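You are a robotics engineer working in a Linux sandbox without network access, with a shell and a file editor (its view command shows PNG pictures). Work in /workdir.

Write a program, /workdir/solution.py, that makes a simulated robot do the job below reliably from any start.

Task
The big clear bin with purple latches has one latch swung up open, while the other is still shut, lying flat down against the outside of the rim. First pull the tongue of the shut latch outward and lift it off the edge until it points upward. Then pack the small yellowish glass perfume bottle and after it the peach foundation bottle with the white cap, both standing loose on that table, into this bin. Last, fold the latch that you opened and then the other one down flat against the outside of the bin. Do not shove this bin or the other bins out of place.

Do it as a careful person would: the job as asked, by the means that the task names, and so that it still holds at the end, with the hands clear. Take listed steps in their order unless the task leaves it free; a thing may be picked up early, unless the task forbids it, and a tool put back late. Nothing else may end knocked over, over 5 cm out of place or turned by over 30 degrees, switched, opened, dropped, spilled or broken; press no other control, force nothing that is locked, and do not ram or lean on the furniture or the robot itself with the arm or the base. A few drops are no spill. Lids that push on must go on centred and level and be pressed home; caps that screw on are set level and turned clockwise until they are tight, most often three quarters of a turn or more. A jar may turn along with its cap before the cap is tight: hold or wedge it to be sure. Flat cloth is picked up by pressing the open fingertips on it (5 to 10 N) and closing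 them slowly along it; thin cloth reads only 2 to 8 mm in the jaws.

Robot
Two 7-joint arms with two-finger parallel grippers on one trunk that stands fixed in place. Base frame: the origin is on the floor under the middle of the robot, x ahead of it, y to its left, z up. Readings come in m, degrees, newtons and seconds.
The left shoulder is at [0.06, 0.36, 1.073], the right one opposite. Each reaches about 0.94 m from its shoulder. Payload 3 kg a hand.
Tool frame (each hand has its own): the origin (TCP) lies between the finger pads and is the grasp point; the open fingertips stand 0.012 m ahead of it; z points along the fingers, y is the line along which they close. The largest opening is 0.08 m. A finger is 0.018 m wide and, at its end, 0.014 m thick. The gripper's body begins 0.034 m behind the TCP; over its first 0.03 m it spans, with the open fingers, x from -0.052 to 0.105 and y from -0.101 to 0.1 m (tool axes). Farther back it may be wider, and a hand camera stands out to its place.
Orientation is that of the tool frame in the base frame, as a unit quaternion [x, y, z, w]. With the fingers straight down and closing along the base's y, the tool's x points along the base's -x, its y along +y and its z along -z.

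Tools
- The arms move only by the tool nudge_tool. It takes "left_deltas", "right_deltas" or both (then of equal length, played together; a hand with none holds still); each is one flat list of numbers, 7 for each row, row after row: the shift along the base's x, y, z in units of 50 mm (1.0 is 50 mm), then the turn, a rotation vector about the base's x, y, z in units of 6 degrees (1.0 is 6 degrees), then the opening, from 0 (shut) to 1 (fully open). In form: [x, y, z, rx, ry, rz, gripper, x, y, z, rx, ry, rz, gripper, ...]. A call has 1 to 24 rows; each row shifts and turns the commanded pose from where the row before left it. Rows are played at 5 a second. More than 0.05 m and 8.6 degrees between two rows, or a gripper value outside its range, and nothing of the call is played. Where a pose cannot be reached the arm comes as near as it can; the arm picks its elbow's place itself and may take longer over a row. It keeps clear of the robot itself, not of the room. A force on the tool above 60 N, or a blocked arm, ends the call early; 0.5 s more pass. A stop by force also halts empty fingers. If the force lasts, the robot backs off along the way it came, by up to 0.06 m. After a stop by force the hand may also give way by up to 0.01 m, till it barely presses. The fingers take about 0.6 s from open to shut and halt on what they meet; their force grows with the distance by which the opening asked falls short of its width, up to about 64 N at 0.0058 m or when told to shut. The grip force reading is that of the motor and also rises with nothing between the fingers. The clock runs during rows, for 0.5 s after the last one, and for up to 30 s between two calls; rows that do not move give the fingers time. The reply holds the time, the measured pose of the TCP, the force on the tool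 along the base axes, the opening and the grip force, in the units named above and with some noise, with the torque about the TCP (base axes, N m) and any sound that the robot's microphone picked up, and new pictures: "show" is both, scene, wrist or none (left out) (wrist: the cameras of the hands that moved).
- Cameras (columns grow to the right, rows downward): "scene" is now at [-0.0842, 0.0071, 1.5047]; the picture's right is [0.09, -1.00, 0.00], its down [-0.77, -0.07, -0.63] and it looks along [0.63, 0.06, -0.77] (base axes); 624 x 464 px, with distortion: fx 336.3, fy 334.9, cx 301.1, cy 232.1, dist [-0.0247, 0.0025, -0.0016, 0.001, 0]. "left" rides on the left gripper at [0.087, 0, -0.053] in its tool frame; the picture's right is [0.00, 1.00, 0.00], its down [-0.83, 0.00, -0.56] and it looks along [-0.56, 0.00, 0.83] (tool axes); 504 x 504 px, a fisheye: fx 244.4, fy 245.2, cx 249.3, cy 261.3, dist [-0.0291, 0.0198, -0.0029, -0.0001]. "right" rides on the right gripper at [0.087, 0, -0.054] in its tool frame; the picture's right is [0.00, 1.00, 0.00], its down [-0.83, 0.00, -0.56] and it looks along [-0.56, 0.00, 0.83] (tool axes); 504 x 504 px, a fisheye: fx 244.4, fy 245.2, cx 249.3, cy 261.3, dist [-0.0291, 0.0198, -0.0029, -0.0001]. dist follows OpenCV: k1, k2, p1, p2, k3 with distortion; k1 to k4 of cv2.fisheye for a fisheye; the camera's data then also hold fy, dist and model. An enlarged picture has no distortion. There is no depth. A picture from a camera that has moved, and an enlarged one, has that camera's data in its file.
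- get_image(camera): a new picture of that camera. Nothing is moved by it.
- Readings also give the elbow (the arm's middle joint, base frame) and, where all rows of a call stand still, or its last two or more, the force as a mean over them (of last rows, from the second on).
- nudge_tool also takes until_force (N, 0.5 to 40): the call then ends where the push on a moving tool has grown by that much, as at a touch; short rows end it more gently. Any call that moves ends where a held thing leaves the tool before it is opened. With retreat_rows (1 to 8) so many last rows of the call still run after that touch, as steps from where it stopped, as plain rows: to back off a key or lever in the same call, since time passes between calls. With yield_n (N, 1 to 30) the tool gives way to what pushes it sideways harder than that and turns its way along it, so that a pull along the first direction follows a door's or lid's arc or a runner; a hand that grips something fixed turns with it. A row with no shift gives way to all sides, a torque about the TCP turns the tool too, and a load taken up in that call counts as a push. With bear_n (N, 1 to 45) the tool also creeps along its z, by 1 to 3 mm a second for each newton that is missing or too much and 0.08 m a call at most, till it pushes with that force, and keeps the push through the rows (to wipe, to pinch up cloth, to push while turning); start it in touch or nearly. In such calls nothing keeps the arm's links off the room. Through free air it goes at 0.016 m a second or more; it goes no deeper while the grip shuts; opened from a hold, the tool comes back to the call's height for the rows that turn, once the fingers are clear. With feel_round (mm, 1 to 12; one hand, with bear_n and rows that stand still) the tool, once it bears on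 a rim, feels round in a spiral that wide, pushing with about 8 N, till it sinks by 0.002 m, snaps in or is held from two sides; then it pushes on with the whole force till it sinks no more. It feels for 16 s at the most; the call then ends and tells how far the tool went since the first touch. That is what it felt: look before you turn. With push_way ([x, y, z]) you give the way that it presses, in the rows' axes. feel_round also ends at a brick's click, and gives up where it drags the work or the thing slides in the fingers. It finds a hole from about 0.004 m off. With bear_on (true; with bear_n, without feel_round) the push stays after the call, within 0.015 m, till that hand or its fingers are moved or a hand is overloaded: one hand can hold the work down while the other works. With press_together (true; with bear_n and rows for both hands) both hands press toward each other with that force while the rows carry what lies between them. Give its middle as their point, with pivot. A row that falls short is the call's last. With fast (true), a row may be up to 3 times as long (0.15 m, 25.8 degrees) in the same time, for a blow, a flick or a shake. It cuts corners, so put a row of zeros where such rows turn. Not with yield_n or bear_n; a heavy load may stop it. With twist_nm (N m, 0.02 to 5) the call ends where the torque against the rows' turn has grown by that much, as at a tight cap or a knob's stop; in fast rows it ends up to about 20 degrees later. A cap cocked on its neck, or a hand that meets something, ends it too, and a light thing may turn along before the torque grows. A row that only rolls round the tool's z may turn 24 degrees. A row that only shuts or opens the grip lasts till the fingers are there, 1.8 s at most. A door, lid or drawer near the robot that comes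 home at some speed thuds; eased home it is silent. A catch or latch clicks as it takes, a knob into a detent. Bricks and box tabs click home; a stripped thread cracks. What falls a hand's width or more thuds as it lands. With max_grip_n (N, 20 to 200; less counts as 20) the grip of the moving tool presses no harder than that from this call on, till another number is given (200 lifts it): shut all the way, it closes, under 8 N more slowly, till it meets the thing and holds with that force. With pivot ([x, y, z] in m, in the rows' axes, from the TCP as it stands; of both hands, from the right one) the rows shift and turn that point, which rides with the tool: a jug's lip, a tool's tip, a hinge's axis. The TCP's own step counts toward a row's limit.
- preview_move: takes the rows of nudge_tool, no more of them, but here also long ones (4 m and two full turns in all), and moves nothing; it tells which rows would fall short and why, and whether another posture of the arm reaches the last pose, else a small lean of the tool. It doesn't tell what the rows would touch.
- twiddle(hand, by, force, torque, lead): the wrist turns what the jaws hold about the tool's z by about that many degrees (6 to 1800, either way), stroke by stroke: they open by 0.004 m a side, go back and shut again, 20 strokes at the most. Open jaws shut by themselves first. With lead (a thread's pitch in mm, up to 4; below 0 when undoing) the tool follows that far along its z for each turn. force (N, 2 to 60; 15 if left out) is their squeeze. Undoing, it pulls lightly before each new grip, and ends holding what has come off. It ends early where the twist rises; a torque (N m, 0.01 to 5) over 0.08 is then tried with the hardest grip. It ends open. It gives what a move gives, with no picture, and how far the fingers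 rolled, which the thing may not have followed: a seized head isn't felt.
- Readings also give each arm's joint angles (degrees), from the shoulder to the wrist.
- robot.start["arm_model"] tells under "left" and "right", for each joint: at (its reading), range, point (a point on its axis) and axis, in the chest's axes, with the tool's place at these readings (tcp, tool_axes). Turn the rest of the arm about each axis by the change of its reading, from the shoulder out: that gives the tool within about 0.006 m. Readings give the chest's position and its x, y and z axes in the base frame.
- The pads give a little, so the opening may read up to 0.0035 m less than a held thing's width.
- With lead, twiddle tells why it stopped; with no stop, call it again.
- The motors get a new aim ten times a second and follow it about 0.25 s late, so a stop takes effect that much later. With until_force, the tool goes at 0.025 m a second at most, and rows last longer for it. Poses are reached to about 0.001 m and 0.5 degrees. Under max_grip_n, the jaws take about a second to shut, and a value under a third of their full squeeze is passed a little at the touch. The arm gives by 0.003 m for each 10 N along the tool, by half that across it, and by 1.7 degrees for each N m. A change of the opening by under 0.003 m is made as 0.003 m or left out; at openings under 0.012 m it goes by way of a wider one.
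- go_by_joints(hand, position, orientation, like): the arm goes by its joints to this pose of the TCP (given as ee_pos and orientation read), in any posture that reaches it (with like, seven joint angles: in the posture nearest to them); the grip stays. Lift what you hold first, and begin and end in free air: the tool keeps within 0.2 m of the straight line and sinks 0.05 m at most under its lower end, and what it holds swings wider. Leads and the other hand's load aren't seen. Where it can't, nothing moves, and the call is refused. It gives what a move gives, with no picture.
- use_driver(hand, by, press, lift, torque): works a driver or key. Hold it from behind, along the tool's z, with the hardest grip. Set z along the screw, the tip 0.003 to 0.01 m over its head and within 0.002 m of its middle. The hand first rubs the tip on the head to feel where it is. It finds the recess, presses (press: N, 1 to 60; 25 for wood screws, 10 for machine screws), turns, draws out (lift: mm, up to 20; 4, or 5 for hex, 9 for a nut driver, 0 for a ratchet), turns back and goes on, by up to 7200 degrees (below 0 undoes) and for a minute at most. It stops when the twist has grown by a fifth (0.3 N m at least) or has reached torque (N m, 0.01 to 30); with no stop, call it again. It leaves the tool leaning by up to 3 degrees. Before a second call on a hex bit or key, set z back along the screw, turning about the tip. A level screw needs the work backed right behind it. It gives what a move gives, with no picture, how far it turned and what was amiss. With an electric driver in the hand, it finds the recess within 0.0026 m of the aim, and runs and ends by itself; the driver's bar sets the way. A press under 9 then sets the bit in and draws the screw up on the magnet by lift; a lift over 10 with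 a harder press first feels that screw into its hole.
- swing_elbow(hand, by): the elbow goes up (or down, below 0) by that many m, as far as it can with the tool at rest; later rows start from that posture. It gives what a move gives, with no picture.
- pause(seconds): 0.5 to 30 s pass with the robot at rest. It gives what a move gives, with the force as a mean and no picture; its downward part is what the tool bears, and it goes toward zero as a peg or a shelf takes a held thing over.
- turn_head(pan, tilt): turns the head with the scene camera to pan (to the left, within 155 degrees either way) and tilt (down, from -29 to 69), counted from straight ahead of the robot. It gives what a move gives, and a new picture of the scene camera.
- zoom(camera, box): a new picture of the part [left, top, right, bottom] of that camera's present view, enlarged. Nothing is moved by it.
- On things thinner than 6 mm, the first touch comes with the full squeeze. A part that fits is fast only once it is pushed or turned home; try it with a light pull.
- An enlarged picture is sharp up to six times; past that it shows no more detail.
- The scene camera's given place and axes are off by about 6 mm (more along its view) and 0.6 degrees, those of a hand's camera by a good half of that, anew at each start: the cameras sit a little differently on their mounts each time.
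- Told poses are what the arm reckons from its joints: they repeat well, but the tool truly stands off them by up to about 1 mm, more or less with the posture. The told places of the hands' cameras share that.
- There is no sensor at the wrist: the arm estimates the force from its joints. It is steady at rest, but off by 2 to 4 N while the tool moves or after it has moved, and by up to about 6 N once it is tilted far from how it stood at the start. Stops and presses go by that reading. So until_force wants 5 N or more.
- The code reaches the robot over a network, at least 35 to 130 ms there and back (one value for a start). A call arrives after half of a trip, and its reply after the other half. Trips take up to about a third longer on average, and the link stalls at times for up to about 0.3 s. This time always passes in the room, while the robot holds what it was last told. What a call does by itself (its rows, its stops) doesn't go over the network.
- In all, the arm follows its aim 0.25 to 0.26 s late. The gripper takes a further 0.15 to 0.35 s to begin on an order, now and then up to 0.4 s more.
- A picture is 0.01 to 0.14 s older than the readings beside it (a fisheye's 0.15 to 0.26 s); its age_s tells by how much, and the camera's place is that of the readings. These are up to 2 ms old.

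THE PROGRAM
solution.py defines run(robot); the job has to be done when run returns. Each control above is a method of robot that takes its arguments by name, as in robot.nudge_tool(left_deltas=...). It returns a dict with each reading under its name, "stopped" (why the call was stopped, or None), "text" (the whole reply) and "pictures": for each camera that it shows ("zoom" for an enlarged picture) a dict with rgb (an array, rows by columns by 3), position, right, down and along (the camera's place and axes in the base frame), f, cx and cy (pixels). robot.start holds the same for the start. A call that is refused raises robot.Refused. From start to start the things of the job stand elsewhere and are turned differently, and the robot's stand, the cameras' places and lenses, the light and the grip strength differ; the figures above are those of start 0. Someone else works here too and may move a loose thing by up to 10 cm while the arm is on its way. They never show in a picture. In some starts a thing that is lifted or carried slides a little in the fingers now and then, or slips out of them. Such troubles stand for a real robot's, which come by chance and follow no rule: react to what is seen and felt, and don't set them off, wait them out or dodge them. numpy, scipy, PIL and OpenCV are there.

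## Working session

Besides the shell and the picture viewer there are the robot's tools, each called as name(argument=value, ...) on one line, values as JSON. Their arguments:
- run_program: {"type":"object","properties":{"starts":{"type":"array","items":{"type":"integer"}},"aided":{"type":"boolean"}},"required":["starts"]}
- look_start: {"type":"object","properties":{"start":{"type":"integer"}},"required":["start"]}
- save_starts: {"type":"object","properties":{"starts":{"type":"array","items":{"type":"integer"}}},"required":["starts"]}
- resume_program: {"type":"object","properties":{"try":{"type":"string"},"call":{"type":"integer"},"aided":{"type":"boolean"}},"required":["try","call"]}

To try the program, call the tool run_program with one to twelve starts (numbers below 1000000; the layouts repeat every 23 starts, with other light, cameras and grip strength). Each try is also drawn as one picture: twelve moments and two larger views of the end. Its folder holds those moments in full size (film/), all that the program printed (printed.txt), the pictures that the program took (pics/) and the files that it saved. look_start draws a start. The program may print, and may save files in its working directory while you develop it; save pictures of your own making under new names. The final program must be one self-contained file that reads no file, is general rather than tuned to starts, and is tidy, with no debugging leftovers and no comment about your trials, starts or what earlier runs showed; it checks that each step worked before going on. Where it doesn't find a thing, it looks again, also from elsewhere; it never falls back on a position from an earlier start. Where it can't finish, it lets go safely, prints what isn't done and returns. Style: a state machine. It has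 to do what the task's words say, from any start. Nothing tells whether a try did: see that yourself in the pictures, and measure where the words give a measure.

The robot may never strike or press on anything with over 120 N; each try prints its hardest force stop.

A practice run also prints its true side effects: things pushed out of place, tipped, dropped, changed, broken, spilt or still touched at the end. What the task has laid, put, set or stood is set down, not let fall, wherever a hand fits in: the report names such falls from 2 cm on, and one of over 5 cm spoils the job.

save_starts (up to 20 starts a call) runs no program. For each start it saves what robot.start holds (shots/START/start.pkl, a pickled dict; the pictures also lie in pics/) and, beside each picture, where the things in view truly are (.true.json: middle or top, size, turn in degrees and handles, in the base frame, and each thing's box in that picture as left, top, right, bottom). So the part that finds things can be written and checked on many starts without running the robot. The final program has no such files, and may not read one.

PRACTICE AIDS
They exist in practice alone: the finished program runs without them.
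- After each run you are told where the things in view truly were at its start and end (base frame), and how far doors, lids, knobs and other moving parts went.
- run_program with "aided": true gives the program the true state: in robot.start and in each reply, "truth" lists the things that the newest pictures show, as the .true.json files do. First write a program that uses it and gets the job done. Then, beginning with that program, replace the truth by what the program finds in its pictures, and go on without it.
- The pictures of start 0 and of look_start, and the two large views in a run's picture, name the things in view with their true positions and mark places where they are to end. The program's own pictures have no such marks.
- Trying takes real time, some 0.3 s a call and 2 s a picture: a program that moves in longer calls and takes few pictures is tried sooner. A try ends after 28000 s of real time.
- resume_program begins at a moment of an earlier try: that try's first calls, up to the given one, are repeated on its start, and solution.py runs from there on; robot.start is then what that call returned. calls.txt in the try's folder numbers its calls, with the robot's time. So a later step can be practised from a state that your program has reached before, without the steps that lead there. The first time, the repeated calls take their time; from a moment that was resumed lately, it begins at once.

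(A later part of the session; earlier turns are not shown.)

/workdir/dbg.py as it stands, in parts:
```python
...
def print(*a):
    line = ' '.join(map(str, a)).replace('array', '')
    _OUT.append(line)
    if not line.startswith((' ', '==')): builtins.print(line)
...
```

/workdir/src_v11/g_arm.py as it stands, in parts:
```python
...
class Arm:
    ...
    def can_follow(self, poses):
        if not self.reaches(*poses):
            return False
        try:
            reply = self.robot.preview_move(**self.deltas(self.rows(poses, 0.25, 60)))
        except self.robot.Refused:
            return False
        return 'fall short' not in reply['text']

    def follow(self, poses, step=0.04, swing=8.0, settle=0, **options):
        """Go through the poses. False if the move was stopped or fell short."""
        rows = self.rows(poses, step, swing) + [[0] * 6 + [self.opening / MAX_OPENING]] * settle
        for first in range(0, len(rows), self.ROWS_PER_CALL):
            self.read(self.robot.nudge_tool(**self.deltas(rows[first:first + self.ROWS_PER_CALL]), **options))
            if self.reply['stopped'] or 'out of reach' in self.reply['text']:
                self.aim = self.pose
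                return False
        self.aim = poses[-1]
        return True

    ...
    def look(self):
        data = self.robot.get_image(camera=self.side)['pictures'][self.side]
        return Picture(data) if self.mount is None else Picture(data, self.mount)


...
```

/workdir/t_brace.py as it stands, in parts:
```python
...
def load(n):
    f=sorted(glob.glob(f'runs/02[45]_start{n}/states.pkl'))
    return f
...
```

run_program(starts=[834834,611342,297615,458120,839207,172938,745561,563084,928473,384756,651209,219867])

```text
start 834834: the program ran to its end; ended at 441 s after 342 calls; force stops 0; side effects: none; picture: runs/077_start834834/film.png
truly, at the start (base frame, m): purple bin latch middle [0.719, 0.104, 0.901], turned to 0.0 degrees (shut 0.0, open 180.0); slim perfume bottle middle [0.656, -0.177, 0.778], turned -2.0 degrees; brow kit bin middle [0.719, 0.292, 0.823], turned 0.0 degrees; peach foundation bottle middle [0.648, -0.329, 0.792], turned -46.0 degrees; purple bin latch middle [0.72, 0.48, 0.918], turned to 180.0 degrees (shut 0.0, open 180.0)
truly, at the end (base frame, m): purple bin latch middle [0.719, 0.106, 0.901], turned to 0.0 degrees (shut 0.0, open 180.0); slim perfume bottle middle [0.747, 0.348, 0.83], turned 70.0 degrees; brow kit bin middle [0.72, 0.294, 0.823], turned 0.0 degrees; peach foundation bottle middle [0.675, 0.357, 0.844], turned 10.0 degrees; purple bin latch middle [0.72, 0.482, 0.901], turned to 0.0 degrees (shut 0.0, open 180.0); wand concealer bag middle [0.539, 0.781, 0.89], turned -24.0 degrees
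truly, parts that move: purple bin latch turns from 0 (shut) to 180 (open) degrees: 0 at the start, 0 to 0 on the way, 0 at the end; purple bin latch turns from 0 (shut) to 180 (open) degrees: 180 at the start, 180 to 180 on the way, 180 at the end; purple bin latch turns from 0 (shut) to 180 (open) degrees: 0 at the start, 0 to 0.9 on the way, 0.9 at the end; purple bin latch turns from 0 (shut) to 180 (open) degrees: 17.5 at the start, 15.6 to 123.4 on the way, 123.4 at the end; purple bin latch turns from 0 (shut) to 180 (open) degrees: 180 at the start, 180 to 180 on the way, 180 at the end; purple bin latch turns from 0 (shut) to 180 (open) degrees: 180 at the start, 11.7 to 180 on the way, 11.7 at the end; purple bin latch turns from 0 (shut) to 180 (open) degrees: 180 at the start, -0 to 180 on the way, 0 at the end; purple bin latch turns from 0 (shut) to 180 (open) degrees: 8 at the start, -0 to 8 on the way, -0 at the end
Done.

start 611342: the program ran to its end; ended at 374 s after 294 calls; force stops 0; side effects: none; picture: runs/077_start611342/film.png
truly, at the start (base frame, m): purple bin latch middle [0.502, -0.426, 0.917], turned to 0.0 degrees (shut 0.0, open 180.0); slim perfume bottle middle [0.391, -0.733, 0.794], turned -149.0 degrees; brow kit bin middle [0.645, -0.305, 0.839], turned -50.0 degrees; peach foundation bottle middle [0.252, -0.696, 0.808], turned -75.0 degrees; purple bin latch middle [0.789, -0.184, 0.934], turned to 180.0 degrees (shut 0.0, open 180.0); navy brow kit middle [0.594, -0.39, 0.831], turned 58.0 degrees; mascara bag middle [0.615, -0.401, 0.807], turned 41.0 degrees; mascara bag middle [0.547, -0.319, 0.807], turned 37.0 degrees; white brow kit middle [0.609, -0.718, 0.815], turned 53.0 degrees
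truly, at the end (base frame, m): purple bin latch middle [0.506, -0.424, 0.917], turned to 0.0 degrees (shut 0.0, open 180.0); slim perfume bottle middle [0.707, -0.288, 0.846], turned -80.0 degrees; brow kit bin middle [0.649, -0.302, 0.839], turned -50.0 degrees; peach foundation bottle middle [0.672, -0.227, 0.86], turned -16.0 degrees; purple bin latch middle [0.792, -0.181, 0.917], turned to 0.0 degrees (shut 0.0, open 180.0)
truly, parts that move: purple bin latch turns from 0 (shut) to 180 (open) degrees: 0 at the start, 0 to 0 on the way, 0 at the end; purple bin latch turns from 0 (shut) to 180 (open) degrees: 180 at the start, 180 to 180 on the way, 180 at the end; purple bin latch turns from 0 (shut) to 180 (open) degrees: 0 at the start, 0 to 0 on the way, 0 at the end; purple bin latch turns from 0 (shut) to 180 (open) degrees: 1.3 at the start, 1.3 to 1.3 on the way, 1.3 at the end; purple bin latch turns from 0 (shut) to 180 (open) degrees: 180 at the start, 180 to 180 on the way, 180 at the end; purple bin latch turns from 0 (shut) to 180 (open) degrees: 31.3 at the start, 0 to 121.7 on the way, 0 at the end; purple bin latch turns from 0 (shut) to 180 (open) degrees: 180 at the start, 180 to 180 on the way, 180 at the end; purple bin latch turns from 0 (shut) to 180 (open) degrees: 180 at the start, 11.5 to 180 on the way, 11.5 at the end
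Done.

start 297615: the program ran to its end; ended at 643 s after 487 calls; force stops 0; side effects: latched card was pushed out of place; bin latched was pushed out of place; picture: runs/077_start297615/film.png
truly, at the start (base frame, m): purple bin latch middle [0.722, 0.104, 0.914], turned to 0.0 degrees (shut 0.0, open 180.0); slim perfume bottle middle [0.836, -0.3, 0.791], turned -16.0 degrees; brow kit bin middle [0.718, 0.292, 0.836], turned 1.0 degrees; peach foundation bottle middle [0.671, -0.248, 0.805], turned 68.0 degrees; purple bin latch middle [0.713, 0.48, 0.931], turned to 180.0 degrees (shut 0.0, open 180.0)
truly, at the end (base frame, m): purple bin latch middle [0.739, 0.026, 0.914], turned to 0.0 degrees (shut 0.0, open 180.0); slim perfume bottle middle [0.735, 0.353, 0.843], turned -18.0 degrees; brow kit bin middle [0.725, 0.213, 0.836], turned 4.0 degrees; peach foundation bottle middle [0.667, 0.279, 0.815], turned -4.0 degrees; purple bin latch middle [0.71, 0.401, 0.914], turned to 0.0 degrees (shut 0.0, open 180.0); wand concealer bag middle [0.363, 0.754, 0.84], turned 165.0 degrees; wand concealer bag middle [0.402, 0.855, 0.896], turned 0.0 degrees; wand concealer bag middle [0.524, 0.776, 0.903], turned -23.0 degrees; wand concealer bag middle [0.487, 0.755, 0.847], turned 1.0 degrees; lip balm bag middle [0.226, 0.701, 0.793], turned -178.0 degrees; wand concealer bag middle [0.374, 0.878, 0.862], turned 176.0 degrees
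truly, parts that move: purple bin latch turns from 0 (shut) to 180 (open) degrees: 0 at the start, 0 to 0 on the way, 0 at the end; purple bin latch turns from 0 (shut) to 180 (open) degrees: 180 at the start, 180 to 180 on the way, 180 at the end; purple bin latch turns from 0 (shut) to 180 (open) degrees: 0 at the start, 0 to 0.1 on the way, 0.1 at the end; purple bin latch turns from 0 (shut) to 180 (open) degrees: 180 at the start, 180 to 180 on the way, 180 at the end; purple bin latch turns from 0 (shut) to 180 (open) degrees: 28.2 at the start, 28.2 to 28.2 on the way, 28.2 at the end; purple bin latch turns from 0 (shut) to 180 (open) degrees: 180 at the start, 180 to 180 on the way, 180 at the end; purple bin latch turns from 0 (shut) to 180 (open) degrees: 24 at the start, 24 to 123.8 on the way, 123.8 at the end; purple bin latch turns from 0 (shut) to 180 (open) degrees: 180 at the start, 2.5 to 180 on the way, 2.5 at the end
PICK: the perfume bottle seems to have moved
FOLD_LATCH: the latch is not seen clearly
Searching for the bin, since the latch is not seen clearly.
Done.

start 458120: the program ran to its end; ended at 484 s after 350 calls; force stops 0; side effects: foundations found was dropped, not set down; peach foundation bottle was let fall 18 cm into its place; picture: runs/077_start458120/film.png
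truly, at the start (base frame, m): purple bin latch middle [0.702, 0.042, 0.902], turned to 0.0 degrees (shut 0.0, open 180.0); slim perfume bottle middle [0.564, -0.287, 0.778], turned -63.0 degrees; brow kit bin middle [0.711, 0.23, 0.823], turned -3.0 degrees; peach foundation bottle middle [0.545, -0.097, 0.792], turned -14.0 degrees; purple bin latch middle [0.72, 0.418, 0.919], turned to 180.0 degrees (shut 0.0, open 180.0)
truly, at the end (base frame, m): purple bin latch middle [0.706, 0.044, 0.902], turned to 0.0 degrees (shut 0.0, open 180.0); slim perfume bottle middle [0.742, 0.283, 0.83], turned 11.0 degrees; brow kit bin middle [0.712, 0.232, 0.823], turned -2.0 degrees; peach foundation bottle middle [0.674, 0.202, 0.826], turned 4.0 degrees; purple bin latch middle [0.719, 0.42, 0.902], turned to 0.0 degrees (shut 0.0, open 180.0); wand concealer bag middle [0.553, 0.726, 0.89], turned -27.0 degrees
truly, parts that move: purple bin latch turns from 0 (shut) to 180 (open) degrees: 0 at the start, 0 to 0.4 on the way, 0.4 at the end; purple bin latch turns from 0 (shut) to 180 (open) degrees: 180 at the start, 180 to 180 on the way, 180 at the end; purple bin latch turns from 0 (shut) to 180 (open) degrees: 26 at the start, 11.8 to 180 on the way, 11.8 at the end; purple bin latch turns from 0 (shut) to 180 (open) degrees: 180 at the start, 11.4 to 180 on the way, 11.4 at the end; purple bin latch turns from 0 (shut) to 180 (open) degrees: 11 at the start, 11 to 11 on the way, 11 at the end; purple bin latch turns from 0 (shut) to 180 (open) degrees: 180 at the start, 180 to 180 on the way, 180 at the end; purple bin latch turns from 0 (shut) to 180 (open) degrees: 8.4 at the start, 6.1 to 14.6 on the way, 14.6 at the end; purple bin latch turns from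 0 (shut) to 180 (open) degrees: -0 at the start, -0 to -0 on the way, -0 at the end
Done.

start 839207: the program ran to its end; ended at 407 s after 316 calls; force stops 0; side effects: none; picture: runs/077_start839207/film.png
truly, at the start (base frame, m): purple bin latch middle [0.702, 0.042, 0.902], turned to 0.0 degrees (shut 0.0, open 180.0); slim perfume bottle middle [0.564, -0.287, 0.778], turned -63.0 degrees; brow kit bin middle [0.711, 0.23, 0.823], turned -3.0 degrees; peach foundation bottle middle [0.545, -0.097, 0.792], turned -14.0 degrees; purple bin latch middle [0.72, 0.418, 0.919], turned to 180.0 degrees (shut 0.0, open 180.0)
truly, at the end (base frame, m): purple bin latch middle [0.702, 0.042, 0.902], turned to 0.0 degrees (shut 0.0, open 180.0); slim perfume bottle middle [0.744, 0.283, 0.83], turned 7.0 degrees; brow kit bin middle [0.711, 0.23, 0.823], turned -3.0 degrees; peach foundation bottle middle [0.67, 0.296, 0.844], turned 26.0 degrees; purple bin latch middle [0.72, 0.418, 0.902], turned to 0.0 degrees (shut 0.0, open 180.0)
truly, parts that move: purple bin latch turns from 0 (shut) to 180 (open) degrees: 0 at the start, 0 to 180 on the way, 0 at the end; purple bin latch turns from 0 (shut) to 180 (open) degrees: 180 at the start, 0 to 180 on the way, 0 at the end; purple bin latch turns from 0 (shut) to 180 (open) degrees: 10.4 at the start, -0 to 10.4 on the way, 0 at the end
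Done.

start 172938: the program ran to its end; ended at 419 s after 317 calls; force stops 0; side effects: none; picture: runs/077_start172938/film.png
truly, at the start (base frame, m): purple bin latch middle [0.72, 0.071, 0.918], turned to 0.0 degrees (shut 0.0, open 180.0); slim perfume bottle middle [0.638, 0.015, 0.794], turned -141.0 degrees; brow kit bin middle [0.707, 0.259, 0.839], turned 4.0 degrees; peach foundation bottle middle [0.599, -0.31, 0.808], turned 139.0 degrees; purple bin latch middle [0.693, 0.446, 0.934], turned to 180.0 degrees (shut 0.0, open 180.0); cream brow kit middle [0.662, 0.32, 0.795], turned 112.0 degrees; mascara bag middle [0.647, 0.338, 0.771], turned 95.0 degrees; wand concealer bag middle [0.53, 0.76, 0.906], turned -23.0 degrees; wand concealer bag middle [0.494, 0.739, 0.85], turned 1.0 degrees; cream brow kit middle [0.733, 0.315, 0.795], turned 115.0 degrees
truly, at the end (base frame, m): purple bin latch middle [0.72, 0.069, 0.918], turned to 0.0 degrees (shut 0.0, open 180.0); slim perfume bottle middle [0.732, 0.312, 0.846], turned -174.0 degrees; brow kit bin middle [0.707, 0.257, 0.839], turned 4.0 degrees; peach foundation bottle middle [0.661, 0.318, 0.86], turned -24.0 degrees; purple bin latch middle [0.693, 0.444, 0.918], turned to 0.0 degrees (shut 0.0, open 180.0); wand concealer bag middle [0.108, 0.786, 0.919], turned 15.0 degrees; wand concealer bag middle [0.37, 0.737, 0.844], turned 166.0 degrees; wand concealer bag middle [0.409, 0.839, 0.899], turned 0.0 degrees; wand concealer bag middle [0.53, 0.76, 0.906], turned -23.0 degrees; wand concealer bag middle [0.104, 0.783, 0.883], turned 106.0 degrees; wand concealer bag middle [0.17, 0.792, 0.845], turned 14.0 degrees; lip balm bag middle [0.233, 0.683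, 0.796], turned -178.0 degrees; wand concealer bag middle [0.494, 0.739, 0.85], turned 1.0 degrees; wand concealer bag middle [0.381, 0.862, 0.866], turned 177.0 degrees; wand concealer bag middle [0.271, 0.768, 0.804], turned -48.0 degrees; wand concealer bag middle [0.233, 0.757, 0.801], turned -87.0 degrees
truly, parts that move: purple bin latch turns from 0 (shut) to 180 (open) degrees: 0 at the start, 0 to 180 on the way, 0 at the end; purple bin latch turns from 0 (shut) to 180 (open) degrees: 180 at the start, 11.3 to 180 on the way, 11.3 at the end; purple bin latch turns from 0 (shut) to 180 (open) degrees: 180 at the start, 180 to 180 on the way, 180 at the end; purple bin latch turns from 0 (shut) to 180 (open) degrees: 11 at the start, -0 to 11 on the way, -0 at the end; purple bin latch turns from 0 (shut) to 180 (open) degrees: 0 at the start, 0 to 0 on the way, -0 at the end; purple bin latch turns from 0 (shut) to 180 (open) degrees: 10.8 at the start, 5.6 to 10.8 on the way, 5.6 at the end; purple bin latch turns from 0 (shut) to 180 (open) degrees: 0 at the start, 0 to 0 on the way, 0 at the end; purple bin latch turns from 0 (shut) to 180 (open) degrees: -0 at the start, -0 to -0 on the way, 0 at the end
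Done.

start 745561: the program ran to its end; ended at 457 s after 342 calls; force stops 0; side effects: none; picture: runs/077_start745561/film.png
truly, at the start (base frame, m): purple bin latch middle [0.693, 0.134, 0.909], turned to 0.0 degrees (shut 0.0, open 180.0); slim perfume bottle middle [0.61, -0.303, 0.786], turned 156.0 degrees; brow kit bin middle [0.682, 0.322, 0.831], turned 3.0 degrees; peach foundation bottle middle [0.562, -0.211, 0.8], turned 1.0 degrees; purple bin latch middle [0.67, 0.509, 0.926], turned to 180.0 degrees (shut 0.0, open 180.0)
truly, at the end (base frame, m): purple bin latch middle [0.694, 0.138, 0.909], turned to 0.0 degrees (shut 0.0, open 180.0); slim perfume bottle middle [0.705, 0.378, 0.838], turned -107.0 degrees; brow kit bin middle [0.682, 0.326, 0.831], turned 4.0 degrees; peach foundation bottle middle [0.635, 0.387, 0.852], turned 51.0 degrees; purple bin latch middle [0.67, 0.514, 0.909], turned to 0.0 degrees (shut 0.0, open 180.0)
truly, parts that move: purple bin latch turns from 0 (shut) to 180 (open) degrees: 0 at the start, 0 to 0 on the way, 0 at the end; purple bin latch turns from 0 (shut) to 180 (open) degrees: 180 at the start, 180 to 180 on the way, 180 at the end; purple bin latch turns from 0 (shut) to 180 (open) degrees: 180 at the start, 180 to 180 on the way, 180 at the end; purple bin latch turns from 0 (shut) to 180 (open) degrees: 0.4 at the start, 0.4 to 0.4 on the way, 0.4 at the end; purple bin latch turns from 0 (shut) to 180 (open) degrees: 180 at the start, 180 to 180 on the way, 180 at the end; purple bin latch turns from 0 (shut) to 180 (open) degrees: 25.8 at the start, 25.8 to 25.8 on the way, 25.8 at the end; purple bin latch turns from 0 (shut) to 180 (open) degrees: 180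 at the start, -0 to 180 on the way, -0 at the end; purple bin latch turns from 0 (shut) to 180 (open) degrees: 23.8 at the start, 23.8 to 122.5 on the way, 122.5 at the end
Done.

start 563084: the program ran to its end; ended at 584 s after 393 calls; force stops 0; side effects: none; picture: runs/077_start563084/film.png
truly, at the start (base frame, m): purple bin latch middle [0.634, 0.113, 0.918], turned to 0.0 degrees (shut 0.0, open 180.0); slim perfume bottle middle [0.667, -0.31, 0.795], turned -68.0 degrees; brow kit bin middle [0.647, 0.3, 0.84], turned -4.0 degrees; peach foundation bottle middle [0.537, -0.322, 0.809], turned 46.0 degrees; purple bin latch middle [0.659, 0.488, 0.935], turned to 180.0 degrees (shut 0.0, open 180.0); cream brow kit middle [0.611, 0.368, 0.796], turned 104.0 degrees
truly, at the end (base frame, m): purple bin latch middle [0.639, 0.116, 0.918], turned to 0.0 degrees (shut 0.0, open 180.0); slim perfume bottle middle [0.683, 0.354, 0.847], turned 34.0 degrees; brow kit bin middle [0.651, 0.303, 0.84], turned -4.0 degrees; peach foundation bottle middle [0.615, 0.368, 0.861], turned -109.0 degrees; purple bin latch middle [0.662, 0.491, 0.918], turned to 0.0 degrees (shut 0.0, open 180.0); wand concealer bag middle [0.38, 0.828, 0.9], turned -1.0 degrees; wand concealer bag middle [0.499, 0.746, 0.907], turned -24.0 degrees; wand concealer bag middle [0.338, 0.727, 0.844], turned 164.0 degrees; wand concealer bag middle [0.078, 0.784, 0.919], turned 14.0 degrees; wand concealer bag middle [0.462, 0.726, 0.851], turned -1.0 degrees; wand concealer bag middle [0.352, 0.851, 0.866], turned 175.0 degrees; wand concealer bag middle [0.073, 0.781, 0.883], turned 105.0 degrees; wand concealer bag middle [0.139, 0.788, 0.846],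 turned 12.0 degrees; wand concealer bag middle [0.24, 0.761, 0.805], turned -49.0 degrees; wand concealer bag middle [0.5, 0.84, 0.89], turned -150.0 degrees; lip balm bag middle [0.437, 0.734, 0.813], turned 95.0 degrees
truly, parts that move: purple bin latch turns from 0 (shut) to 180 (open) degrees: 0 at the start, 0 to 0 on the way, 0 at the end; purple bin latch turns from 0 (shut) to 180 (open) degrees: 180 at the start, 180 to 180 on the way, 180 at the end; purple bin latch turns from 0 (shut) to 180 (open) degrees: 0.3 at the start, 0.3 to 0.3 on the way, 0.3 at the end; purple bin latch turns from 0 (shut) to 180 (open) degrees: 180 at the start, 180 to 180 on the way, 180 at the end; purple bin latch turns from 0 (shut) to 180 (open) degrees: 26.4 at the start, 11.4 to 180 on the way, 11.4 at the end; purple bin latch turns from 0 (shut) to 180 (open) degrees: 180 at the start, 180 to 180 on the way, 180 at the end; purple bin latch turns from 0 (shut) to 180 (open) degrees: 11.1 at the start, 7.8 to 11.1 on the way, 7.8 at the end; purple bin latch turns from 0 (shut) to 180 (open) degrees: 180 at the start, 180 to 180 on the way, 180 at the end
Done.

start 928473: the program ran to its end; ended at 458 s after 346 calls; force stops 0; side effects: none; picture: runs/077_start928473/film.png
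truly, at the start (base frame, m): purple bin latch middle [0.681, 0.113, 0.918], turned to 0.0 degrees (shut 0.0, open 180.0); slim perfume bottle middle [0.733, -0.344, 0.795], turned 109.0 degrees; brow kit bin middle [0.694, 0.3, 0.84], turned -4.0 degrees; peach foundation bottle middle [0.669, -0.121, 0.809], turned -54.0 degrees; purple bin latch middle [0.708, 0.488, 0.935], turned to 180.0 degrees (shut 0.0, open 180.0); mascara bag middle [0.636, 0.221, 0.808], turned 83.0 degrees; cream brow kit middle [0.659, 0.368, 0.796], turned 103.0 degrees; navy brow kit middle [0.719, 0.204, 0.832], turned 104.0 degrees; mascara bag middle [0.635, 0.222, 0.772], turned 85.0 degrees; mascara bag middle [0.646, 0.387, 0.772], turned 87.0 degrees
truly, at the end (base frame, m): purple bin latch middle [0.681, 0.113, 0.918], turned to 0.0 degrees (shut 0.0, open 180.0); slim perfume bottle middle [0.726, 0.351, 0.847], turned -180.0 degrees; brow kit bin middle [0.695, 0.3, 0.84], turned -4.0 degrees; peach foundation bottle middle [0.656, 0.366, 0.861], turned -15.0 degrees; purple bin latch middle [0.708, 0.488, 0.918], turned to 0.0 degrees (shut 0.0, open 180.0); wand concealer bag middle [0.444, 0.737, 0.845], turned 158.0 degrees; wand concealer bag middle [0.497, 0.832, 0.9], turned -8.0 degrees; lip balm bag middle [0.301, 0.703, 0.797], turned 174.0 degrees; lip balm bag middle [0.235, 0.725, 0.799], turned -55.0 degrees
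truly, parts that move: purple bin latch turns from 0 (shut) to 180 (open) degrees: 0 at the start, 0 to 180 on the way, 0 at the end; purple bin latch turns from 0 (shut) to 180 (open) degrees: 180 at the start, -0 to 180 on the way, 0 at the end; purple bin latch turns from 0 (shut) to 180 (open) degrees: 180 at the start, 11.5 to 180 on the way, 11.5 at the end; purple bin latch turns from 0 (shut) to 180 (open) degrees: 9.4 at the start, 9.4 to 9.4 on the way, 9.4 at the end
Done.

start 384756: the program ran to its end; ended at 527 s after 376 calls; force stops 0; side effects: none; picture: runs/077_start384756/film.png
truly, at the start (base frame, m): purple bin latch middle [0.757, 0.0, 0.915], turned to 0.0 degrees (shut 0.0, open 180.0); slim perfume bottle middle [0.621, -0.497, 0.792], turned 75.0 degrees; brow kit bin middle [0.768, 0.187, 0.837], turned -4.0 degrees; peach foundation bottle middle [0.719, -0.408, 0.806], turned -81.0 degrees; purple bin latch middle [0.78, 0.375, 0.932], turned to 180.0 degrees (shut 0.0, open 180.0); cream brow kit middle [0.732, 0.254, 0.793], turned 104.0 degrees; mascara bag middle [0.71, 0.107, 0.805], turned 83.0 degrees; navy brow kit middle [0.794, 0.091, 0.829], turned 104.0 degrees; cream brow kit middle [0.802, 0.24, 0.793], turned 108.0 degrees; mascara bag middle [0.719, 0.274, 0.769], turned 87.0 degrees; mascara bag middle [0.817, 0.099, 0.805], turned 87.0 degrees; mascara bag middle [0.709, 0.109, 0.769], turned 86.0 degrees
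truly, at the end (base frame, m): purple bin latch middle [0.756, -0.002, 0.915], turned to 0.0 degrees (shut 0.0, open 180.0); slim perfume bottle middle [0.803, 0.236, 0.844], turned 78.0 degrees; brow kit bin middle [0.768, 0.186, 0.837], turned -4.0 degrees; peach foundation bottle middle [0.731, 0.254, 0.858], turned -54.0 degrees; purple bin latch middle [0.78, 0.374, 0.915], turned to 0.0 degrees (shut 0.0, open 180.0)
truly, parts that move: purple bin latch turns from 0 (shut) to 180 (open) degrees: 0 at the start, 0 to 0 on the way, 0 at the end; purple bin latch turns from 0 (shut) to 180 (open) degrees: 180 at the start, 10.9 to 180 on the way, 10.9 at the end; purple bin latch turns from 0 (shut) to 180 (open) degrees: 0.3 at the start, -0 to 180 on the way, 0 at the end; purple bin latch turns from 0 (shut) to 180 (open) degrees: 180 at the start, 180 to 180 on the way, 180 at the end; purple bin latch turns from 0 (shut) to 180 (open) degrees: 0 at the start, 0 to 0 on the way, 0 at the end; purple bin latch turns from 0 (shut) to 180 (open) degrees: 10.1 at the start, -0 to 10.1 on the way, 0 at the end
Done.

start 651209: the program ran to its end; ended at 486 s after 356 calls; force stops 0; side effects: none; picture: runs/077_start651209/film.png
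truly, at the start (base frame, m): purple bin latch middle [0.642, 0.02, 0.899], turned to 0.0 degrees (shut 0.0, open 180.0); slim perfume bottle middle [0.709, -0.191, 0.775], turned -105.0 degrees; brow kit bin middle [0.636, 0.208, 0.82], turned 2.0 degrees; peach foundation bottle middle [0.587, -0.37, 0.789], turned -44.0 degrees; purple bin latch middle [0.63, 0.396, 0.916], turned to 180.0 degrees (shut 0.0, open 180.0)
truly, at the end (base frame, m): purple bin latch middle [0.641, 0.022, 0.899], turned to 0.0 degrees (shut 0.0, open 180.0); slim perfume bottle middle [0.662, 0.265, 0.827], turned -28.0 degrees; brow kit bin middle [0.636, 0.21, 0.82], turned 2.0 degrees; peach foundation bottle middle [0.596, 0.273, 0.841], turned 147.0 degrees; purple bin latch middle [0.631, 0.398, 0.899], turned to 0.0 degrees (shut 0.0, open 180.0); wand concealer bag middle [0.442, 0.795, 0.881], turned -5.0 degrees; wand concealer bag middle [0.394, 0.697, 0.825], turned 159.0 degrees; wand concealer bag middle [0.556, 0.706, 0.888], turned -28.0 degrees; wand concealer bag middle [0.417, 0.82, 0.847], turned 171.0 degrees; lip balm bag middle [0.253, 0.657, 0.777], turned 177.0 degrees
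truly, parts that move: purple bin latch turns from 0 (shut) to 180 (open) degrees: 0 at the start, 0 to 0 on the way, 0 at the end; purple bin latch turns from 0 (shut) to 180 (open) degrees: 180 at the start, 180 to 180 on the way, 180 at the end; purple bin latch turns from 0 (shut) to 180 (open) degrees: 0 at the start, 0 to 27.2 on the way, 27.2 at the end; purple bin latch turns from 0 (shut) to 180 (open) degrees: 0.1 at the start, 0.1 to 0.1 on the way, 0.1 at the end; purple bin latch turns from 0 (shut) to 180 (open) degrees: 180 at the start, 180 to 180 on the way, 180 at the end; purple bin latch turns from 0 (shut) to 180 (open) degrees: 124.6 at the start, 124.6 to 124.6 on the way, 124.6 at the end; purple bin latch turns from 0 (shut) to 180 (open) degrees: 180 at the start, 14.1 to 180 on the way, 14.1 at the end; purple bin latch turns from 0 (shut) to 180 (open) degrees: 180 at the start, 180 to 180 on the way, 180 at the end
SET_ASIDE: the foundation bottle is not in the fingers
Done.

start 219867: the program ran to its end; ended at 571 s after 452 calls; force stops 0; side effects: none; picture: runs/077_start219867/film.png
truly, at the start (base frame, m): purple bin latch middle [0.642, 0.02, 0.899], turned to 0.0 degrees (shut 0.0, open 180.0); slim perfume bottle middle [0.709, -0.191, 0.775], turned -105.0 degrees; brow kit bin middle [0.636, 0.208, 0.82], turned 2.0 degrees; peach foundation bottle middle [0.587, -0.37, 0.789], turned -44.0 degrees; purple bin latch middle [0.63, 0.396, 0.916], turned to 180.0 degrees (shut 0.0, open 180.0); cream brow kit middle [0.594, 0.271, 0.776], turned 109.0 degrees; cream brow kit middle [0.665, 0.263, 0.776], turned 113.0 degrees; mascara bag middle [0.579, 0.289, 0.752], turned 92.0 degrees;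 mascara bag middle [0.688, 0.293, 0.752], turned 93.0 degrees; wand concealer bag middle [0.556, 0.706, 0.888], turned -28.0 degrees; navy brow kit middle [0.67, 0.114, 0.812], turned 110.0 degrees; mascara bag middle [0.586, 0.123, 0.788], turned 89.0 degrees; silver mascara middle [0.892, 0.368, 0.851], turned 16.0 degrees; wand concealer bag middle [0.518, 0.688, 0.832], turned -4.0 degrees; mascara bag middle [0.692, 0.125, 0.788], turned 92.0 degrees; wand concealer bag middle [0.637, 0.685, 0.826], turned 0.0 degrees
truly, at the end (base frame, m): purple bin latch middle [0.642, 0.02, 0.899], turned to 0.0 degrees (shut 0.0, open 180.0); slim perfume bottle middle [0.661, 0.262, 0.827], turned -25.0 degrees; brow kit bin middle [0.636, 0.208, 0.82], turned 2.0 degrees; peach foundation bottle middle [0.594, 0.271, 0.841], turned 145.0 degrees; purple bin latch middle [0.63, 0.396, 0.899], turned to 0.0 degrees (shut 0.0, open 180.0); wand concealer bag middle [0.138, 0.771, 0.9], turned 10.0 degrees; wand concealer bag middle [0.442, 0.795, 0.881], turned -5.0 degrees; wand concealer bag middle [0.394, 0.697, 0.825], turned 159.0 degrees; wand concealer bag middle [0.133, 0.769, 0.864], turned 101.0 degrees; wand concealer bag middle [0.556, 0.706, 0.888], turned -28.0 degrees; wand concealer bag middle [0.2, 0.771, 0.827], turned 9.0 degrees; wand concealer bag middle [0.417, 0.82, 0.847], turned 171.0 degrees; lip balm bag middle [0.253, 0.657, 0.777], turned 177.0 degrees
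truly, parts that move: purple bin latch turns from 0 (shut) to 180 (open) degrees: 0 at the start, 0 to 180 on the way, 0 at the end; purple bin latch turns from 0 (shut) to 180 (open) degrees: 180 at the start, -0 to 180 on the way, 0 at the end
SET_ASIDE: the foundation bottle is not in the fingers
Done.
```

View /workdir/runs/077_start297615/film.png

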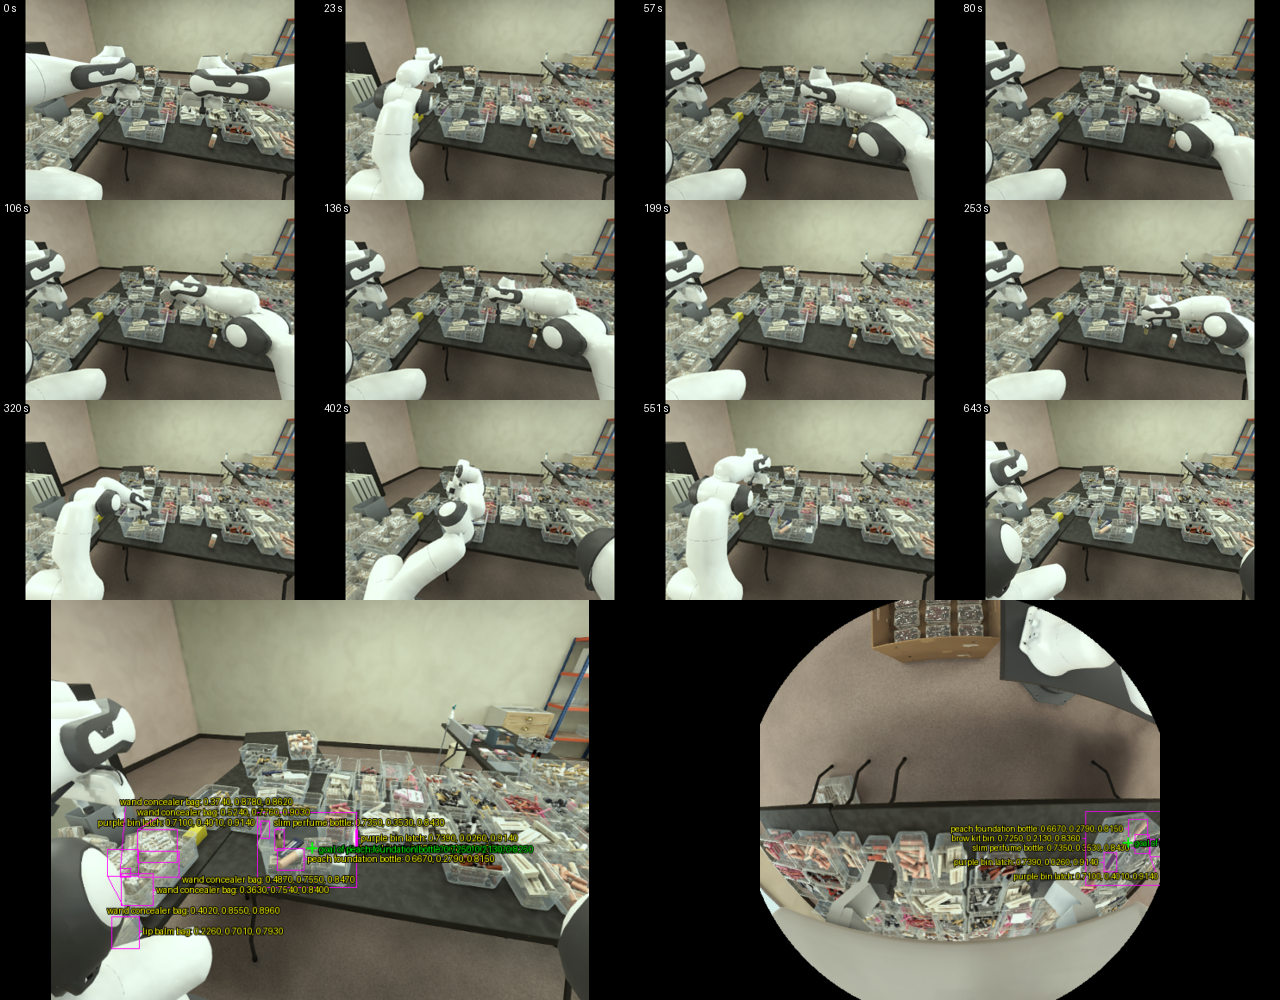

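```bash
cd /workdir && cat src/*.py dbg.py > solution.py && python3 - <<'EOF'
import glob, json, numpy as np
for f in sorted(glob.glob('runs/077_start297615/pics/*.png'), key=lambda f: int(f.split('/')[-1].split('_')[0]))[28:66]:
    d = json.load(open(f.replace('.png', '.json')))
    print(f.split('/')[-1][:5], *np.round(np.array(d['position']) * 100).astype(int), end='|')
EOF
```

```text
141_r 63 3 104|145_r 63 6 106|151_l 63 35 108|156_l 63 23 108|162_r 42 -9 119|166_r 42 -25 119|170_r 51 -40 119|175_r 68 -21 103|179_r 65 -32 103|183_r 69 -42 103|188_r 84 -30 110|193_r 80 -38 94|199_r 42 -9 119|203_r 42 -25 119|208_r 51 -40 119|212_r 67 -21 103|216_r 65 -32 103|221_r 69 -42 103|225_r 84 -30 110|246_r 52 -2 103|250_r 54 -13 103|254_r 62 -22 103|261_l 63 -2 92|278_l 57 45 108|282_l 55 36 108|286_l 57 27 108|291_l 63 35 108|295_l 63 23 108|300_r 42 -9 119|304_r 42 -25 119|309_r 51 -40 119|313_r 50 -17 103|317_r 48 -29 103|321_r 54 -39 103|329_l 59 -20 91|347_l 58 45 108|351_l 55 36 108|355_l 57 27 108|
```

```bash
cd /workdir && python3 - <<'EOF'
import glob, json, numpy as np, cv2
fs = sorted(glob.glob('runs/077_start297615/pics/*.png'), key=lambda f: int(f.split('/')[-1].split('_')[0]))[64:76]
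ims = []
for f in fs:
    d = json.load(open(f.replace('.png', '.json')))
    print(f.split('/')[-1][:5], *np.round(np.array(d['position']) * 100).astype(int), end='|')
    im = cv2.resize(cv2.imread(f)[:420], (250, 208)); cv2.putText(im, f.split('/')[-1][:5], (2, 14), 0, 0.5, (0, 255, 255)); ims.append(im)
cv2.imwrite('v/o.png', np.vstack([np.hstack(ims[:6]), np.hstack(ims[6:])]))
EOF
echo; sed -n 288,345p runs/077_start297615/calls.txt | sed 's/nudge_tool/n/; s/preview_move/p/; s/get_image/IMG/; s/ s / /' | tr '\n' ';'
```

```text
351_l 55 36 108|355_l 57 27 108|359_l 66 5 105|363_l 65 4 106|367_l 63 6 107|381_l 66 5 105|386_l 65 4 106|390_l 63 6 106|397_r 64 4 103|401_r 63 4 104|406_r 63 6 106|411_l 40 12 120|
288 378.4 n;289 384.0 n;290 384.1 IMG;291 387.4 n;292 389.5 n;293 391.6 n;294 397.2 n;295 401.6 n;296 408.0 n;297 411.3 n;298 412.4 n;299 414.0 n;300 415.4 n;301 416.6 n;302 416.7 p;303 417.9 n;304 423.8 n;305 425.2 n;306 425.3 IMG;307 425.4 p;308 426.9 n;309 428.1 n;310 428.2 IMG;311 428.3 p;312 429.9 n;313 431.1 n;314 431.2 IMG;315 432.5 p;316 433.3 n;317 436.1 n;318 436.2 IMG;319 436.2 p;320 437.6 n;321 438.8 n;322 438.9 IMG;323 439.0 p;324 440.6 n;325 441.7 n;326 441.8 IMG;327 444.7 n;328 446.3 n;329 451.1 n;330 452.7 n;331 454.3 n;332 457.2 n;333 458.4 n;334 459.9 n;335 461.5 n;336 461.6 p;337 462.8 n;338 467.4 n;339 467.5 IMG;340 467.6 p;341 469.0 n;342 470.2 n;343 470.3 IMG;344 470.4 p;345 471.8 n;
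```

View /workdir/v/o.png

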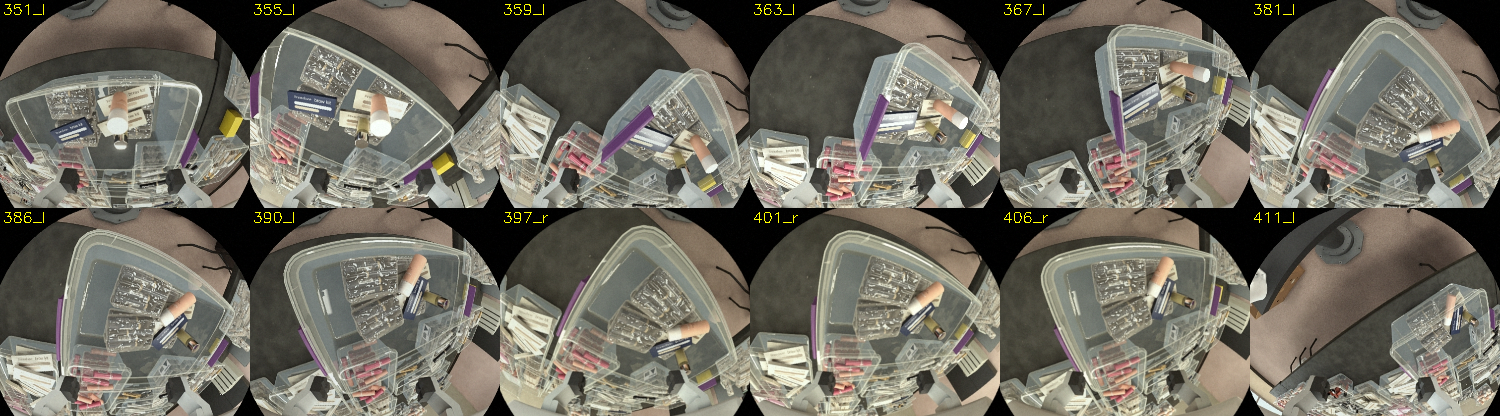

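```bash
cd /workdir && cat > sq.py <<'EOF'

np.set_printoptions(precision=3, suppress=True, linewidth=200)
def run(robot):
    def show(tag, r):
        g = robot.get_image(camera='left')
        T = [(t['name'][:6], t['centre'], t.get('now', t.get('tilt'))) for t in g.get('truth', []) if t['name'] == 'brow kit bin' or ('latch' in t['name'] and t['centre'][1] < 0.2)]
        t = r['text']
        print(tag, '%.1f' % r['t'], r['left_ee_pos'], r['left_force'], 'w', r['left_width'], 'g', r['left_grip_force'], r['stopped'], t[t.find('ound') - 1:][:50].split('\n')[0] if 'ound' in t else '', T)
    show('start', robot.start)
    for o in (0.027, 0.021, 0.015, 0):
        show(o, robot.nudge_tool(left_deltas=([0] * 6 + [o / 0.08]) * 3, max_grip_n=55))
    show('open', robot.nudge_tool(left_deltas=([0] * 6 + [0.034 / 0.08]) * 3))
    for i in range(4):
        show('up', robot.nudge_tool(left_deltas=[0, 0, 0.355, 0, 0, 0, 0.034 / 0.08]))
EOF
(echo "import numpy as np"; cat sq.py) > solution.py
```

```text
(no output)
```

resume_program(try="077_start297615", call=329, aided=true)

```text
start 297615: the program ran to its end; ended at 464 s after 19 calls; force stops 0; side effects: none; picture: runs/078_start297615/film.png
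truly, at the start (base frame, m): purple bin latch middle [0.722, 0.104, 0.914], turned to 0.0 degrees (shut 0.0, open 180.0); slim perfume bottle middle [0.836, -0.3, 0.791], turned -16.0 degrees; brow kit bin middle [0.718, 0.292, 0.836], turned 1.0 degrees; peach foundation bottle middle [0.671, -0.248, 0.805], turned 68.0 degrees; purple bin latch middle [0.713, 0.48, 0.931], turned to 180.0 degrees (shut 0.0, open 180.0)
truly, at the end (base frame, m): purple bin latch middle [0.723, 0.108, 0.914], turned to 0.0 degrees (shut 0.0, open 180.0); slim perfume bottle middle [0.741, 0.349, 0.843], turned -4.0 degrees; brow kit bin middle [0.717, 0.296, 0.836], turned 2.0 degrees; peach foundation bottle middle [0.668, 0.346, 0.857], turned -120.0 degrees; purple bin latch middle [0.712, 0.484, 0.931], turned to 180.0 degrees (shut 0.0, open 180.0); navy brow kit middle [0.752, 0.201, 0.828], turned 110.0 degrees; mascara bag middle [0.774, 0.211, 0.804], turned 92.0 degrees; mascara bag middle [0.667, 0.21, 0.804], turned 88.0 degrees; blush lip balm middle [0.904, 0.159, 0.838], turned -4.0 degrees; mascara bag middle [0.774, 0.213, 0.768], turned 92.0 degrees; mascara bag middle [0.666, 0.211, 0.768], turned 91.0 degrees; blush lip balm middle [0.931, 0.131, 0.838], turned 166.0 degrees; peach lip balm middle [0.883, 0.153, 0.759], turned 1.0 degrees; lip balm bag middle [0.939, 0.133, 0.809], turned 3.0 degrees; peach lip balm middle [0.965, 0.152, 0.838], turned 9.0 degrees; lip balm bag middle [0.938, 0.133, 0.769], turned 1.0 degrees
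truly, parts that move: purple bin latch turns from 0 (shut) to 180 (open) degrees: 0 at the start, 0 to 0 on the way, 0 at the end; purple bin latch turns from 0 (shut) to 180 (open) degrees: 180 at the start, 180 to 180 on the way, 180 at the end; purple bin latch turns from 0 (shut) to 180 (open) degrees: 0 at the start, 0 to 0.1 on the way, 0.1 at the end; purple bin latch turns from 0 (shut) to 180 (open) degrees: 180 at the start, 180 to 180 on the way, 180 at the end; purple bin latch turns from 0 (shut) to 180 (open) degrees: 28.2 at the start, 28.2 to 28.2 on the way, 28.2 at the end; purple bin latch turns from 0 (shut) to 180 (open) degrees: 180 at the start, 180 to 180 on the way, 180 at the end; purple bin latch turns from 0 (shut) to 180 (open) degrees: 24 at the start, 24 to 123.8 on the way, 123.8 at the end; purple bin latch turns from 0 (shut) to 180 (open) degrees: 180 at the start, -0 to 180 on the way, 0 at the end
start 451.1 [0.7231, 0.1132, 0.9078] [0.3, -1.2, -1.6] w 0.0344 g 0.2 None  [('purple', [0.723, 0.104, 0.915], 22.9), ('brow k', [0.717, 0.296, 0.836], 0)]
0.027 452.8 [0.7232, 0.1132, 0.9078] [0.2, -1.4, -1.7] w 0.0274 g 0.4 None  [('purple', [0.723, 0.106, 0.914], 14.8), ('brow k', [0.717, 0.296, 0.836], 0)]
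0.021 454.5 [0.723, 0.1122, 0.9075] [1.2, -3.2, -2.2] w 0.0218 g 1.5 None  [('purple', [0.723, 0.106, 0.914], 11.0), ('brow k', [0.717, 0.296, 0.836], 0)]
0.015 456.7 [0.7228, 0.1127, 0.9073] [3.3, -4.0, -0.8] w 0.0192 g 15.9 None  [('purple', [0.723, 0.107, 0.914], 8.0), ('brow k', [0.717, 0.296, 0.836], 0)]
0 458.5 [0.7229, 0.114, 0.907] [0.9, 0.3, 0.6] w 0.0163 g 25.7 None  [('purple', [0.723, 0.108, 0.914], -0.0), ('brow k', [0.717, 0.296, 0.836], 0)]
open 460.1 [0.7233, 0.1133, 0.9083] [1.3, -1.6, 0.8] w 0.034 g 0.0 None  [('purple', [0.723, 0.108, 0.914], 0.0), ('brow k', [0.717, 0.296, 0.836], 0)]
up 461.0 [0.7237, 0.1135, 0.9255] [-0.2, 0.4, -1.6] w 0.034 g 0.0 None  [('purple', [0.723, 0.108, 0.914], 0.0), ('brow k', [0.717, 0.296, 0.836], 0)]
up 461.9 [0.7233, 0.113, 0.9429] [0.0, 0.2, 0.1] w 0.034 g 0.0 None  [('purple', [0.723, 0.108, 0.914], 0.0), ('brow k', [0.717, 0.296, 0.836], 0)]
up 462.8 [0.7234, 0.1132, 0.9609] [1.4, 0.5, -1.1] w 0.034 g 0.0 None  [('purple', [0.723, 0.108, 0.914], 0.0), ('brow k', [0.717, 0.296, 0.836], 0)]
up 463.7 [0.7231, 0.1132, 0.9789] [0.7, 0.2, 0.5] w 0.034 g 0.0 None  [('purple', [0.723, 0.108, 0.914], 0.0), ('brow k', [0.717, 0.296, 0.836], 0)]
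```

```bash
cd /workdir && (echo "import numpy as np"; sed -n 1,9p sq.py) > solution.py; tail -2 solution.py
```

```text
        print(tag, '%.1f' % r['t'], r['left_ee_pos'], r['left_force'], 'w', r['left_width'], 'g', r['left_grip_force'], r['stopped'], t[t.find('ound') - 1:][:50].split('\n')[0] if 'ound' in t else '', T)
    show('start', robot.start)
```

resume_program(try="077_start297615", call=333, aided=true)

```text
start 297615: the program ran to its end; ended at 458 s after 1 calls; force stops 0; side effects: bin latched is still touched; bin latched latch1 is still touched; picture: runs/079_start297615/film.png
truly, at the start (base frame, m): purple bin latch middle [0.722, 0.104, 0.914], turned to 0.0 degrees (shut 0.0, open 180.0); slim perfume bottle middle [0.836, -0.3, 0.791], turned -16.0 degrees; brow kit bin middle [0.718, 0.292, 0.836], turned 1.0 degrees; peach foundation bottle middle [0.671, -0.248, 0.805], turned 68.0 degrees; purple bin latch middle [0.713, 0.48, 0.931], turned to 180.0 degrees (shut 0.0, open 180.0)
truly, at the end (base frame, m): purple bin latch middle [0.723, 0.108, 0.914], turned to 2.5 degrees (shut 0.0, open 180.0); slim perfume bottle middle [0.741, 0.349, 0.843], turned -4.0 degrees; brow kit bin middle [0.718, 0.296, 0.836], turned 2.0 degrees; peach foundation bottle middle [0.668, 0.346, 0.857], turned -120.0 degrees; purple bin latch middle [0.712, 0.484, 0.931], turned to 180.0 degrees (shut 0.0, open 180.0); navy brow kit middle [0.752, 0.201, 0.828], turned 110.0 degrees; mascara bag middle [0.774, 0.211, 0.804], turned 92.0 degrees; mascara bag middle [0.667, 0.21, 0.804], turned 88.0 degrees; mascara bag middle [0.775, 0.213, 0.768], turned 92.0 degrees; mascara bag middle [0.666, 0.211, 0.768],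 turned 91.0 degrees; blush lip balm middle [0.904, 0.159, 0.838], turned -4.0 degrees; blush lip balm middle [0.931, 0.131, 0.838], turned 166.0 degrees; peach lip balm middle [0.883, 0.153, 0.759], turned 1.0 degrees; lip balm bag middle [0.939, 0.133, 0.809], turned 3.0 degrees; peach lip balm middle [0.965, 0.152, 0.838], turned 9.0 degrees; lip balm bag middle [0.938, 0.133, 0.769], turned 1.0 degrees
truly, parts that move: purple bin latch turns from 0 (shut) to 180 (open) degrees: 0 at the start, 0 to 0 on the way, 0 at the end; purple bin latch turns from 0 (shut) to 180 (open) degrees: 180 at the start, 180 to 180 on the way, 180 at the end; purple bin latch turns from 0 (shut) to 180 (open) degrees: 22.9 at the start, 2.5 to 22.9 on the way, 2.5 at the end; purple bin latch turns from 0 (shut) to 180 (open) degrees: 180 at the start, 180 to 180 on the way, 180 at the end; purple bin latch turns from 0 (shut) to 180 (open) degrees: 180 at the start, 180 to 180 on the way, 180 at the end
start 458.4 [0.7232, 0.1137, 0.9071] [0.6, 3.4, -4.4] w 0.017 g 27.8 None  [('purple', [0.723, 0.108, 0.914], 2.5), ('brow k', [0.718, 0.296, 0.836], 0)]
```

resume_program(try="077_start297615", call=334, aided=true)

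```text
start 297615: the program ran to its end; ended at 460 s after 1 calls; force stops 0; side effects: bin latched latch1 is still touched; picture: runs/080_start297615/film.png
truly, at the start (base frame, m): purple bin latch middle [0.722, 0.104, 0.914], turned to 0.0 degrees (shut 0.0, open 180.0); slim perfume bottle middle [0.836, -0.3, 0.791], turned -16.0 degrees; brow kit bin middle [0.718, 0.292, 0.836], turned 1.0 degrees; peach foundation bottle middle [0.671, -0.248, 0.805], turned 68.0 degrees; purple bin latch middle [0.713, 0.48, 0.931], turned to 180.0 degrees (shut 0.0, open 180.0)
truly, at the end (base frame, m): purple bin latch middle [0.724, 0.098, 0.914], turned to 2.4 degrees (shut 0.0, open 180.0); slim perfume bottle middle [0.741, 0.342, 0.843], turned -4.0 degrees; brow kit bin middle [0.718, 0.287, 0.836], turned 2.0 degrees; peach foundation bottle middle [0.668, 0.339, 0.857], turned -120.0 degrees; purple bin latch middle [0.713, 0.475, 0.931], turned to 180.0 degrees (shut 0.0, open 180.0); navy brow kit middle [0.752, 0.195, 0.828], turned 110.0 degrees; mascara bag middle [0.774, 0.205, 0.804], turned 92.0 degrees; mascara bag middle [0.668, 0.203, 0.804], turned 89.0 degrees; mascara bag middle [0.775, 0.207, 0.768], turned 92.0 degrees; mascara bag middle [0.667, 0.205, 0.768], turned 91.0 degrees; blush lip balm middle [0.904, 0.159, 0.838], turned -4.0 degrees; blush lip balm middle [0.931, 0.131, 0.838], turned 166.0 degrees; peach lip balm middle [0.883, 0.153, 0.759], turned 1.0 degrees; lip balm bag middle [0.939, 0.133, 0.809], turned 3.0 degrees; peach lip balm middle [0.965, 0.152, 0.838], turned 9.0 degrees; lip balm bag middle [0.938, 0.133, 0.769], turned 1.0 degrees
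truly, parts that move: purple bin latch turns from 0 (shut) to 180 (open) degrees: 0 at the start, 0 to 0 on the way, 0 at the end; purple bin latch turns from 0 (shut) to 180 (open) degrees: 180 at the start, 180 to 180 on the way, 180 at the end; purple bin latch turns from 0 (shut) to 180 (open) degrees: 22.9 at the start, 2.5 to 22.9 on the way, 2.5 at the end; purple bin latch turns from 0 (shut) to 180 (open) degrees: 180 at the start, 180 to 180 on the way, 180 at the end; purple bin latch turns from 0 (shut) to 180 (open) degrees: 180 at the start, 180 to 180 on the way, 180 at the end; purple bin latch turns from 0 (shut) to 180 (open) degrees: 2.4 at the start, 2.4 to 2.4 on the way, 2.4 at the end; purple bin latch turns from 0 (shut) to 180 (open) degrees: 180 at the start, 180 to 180 on the way, 180 at the end
start 459.9 [0.7236, 0.1129, 0.9069] [1.5, 0.3, -6.0] w 0.034 g 0.0 None  [('purple', [0.724, 0.098, 0.914], 2.4), ('brow k', [0.718, 0.287, 0.836], 0)]
```

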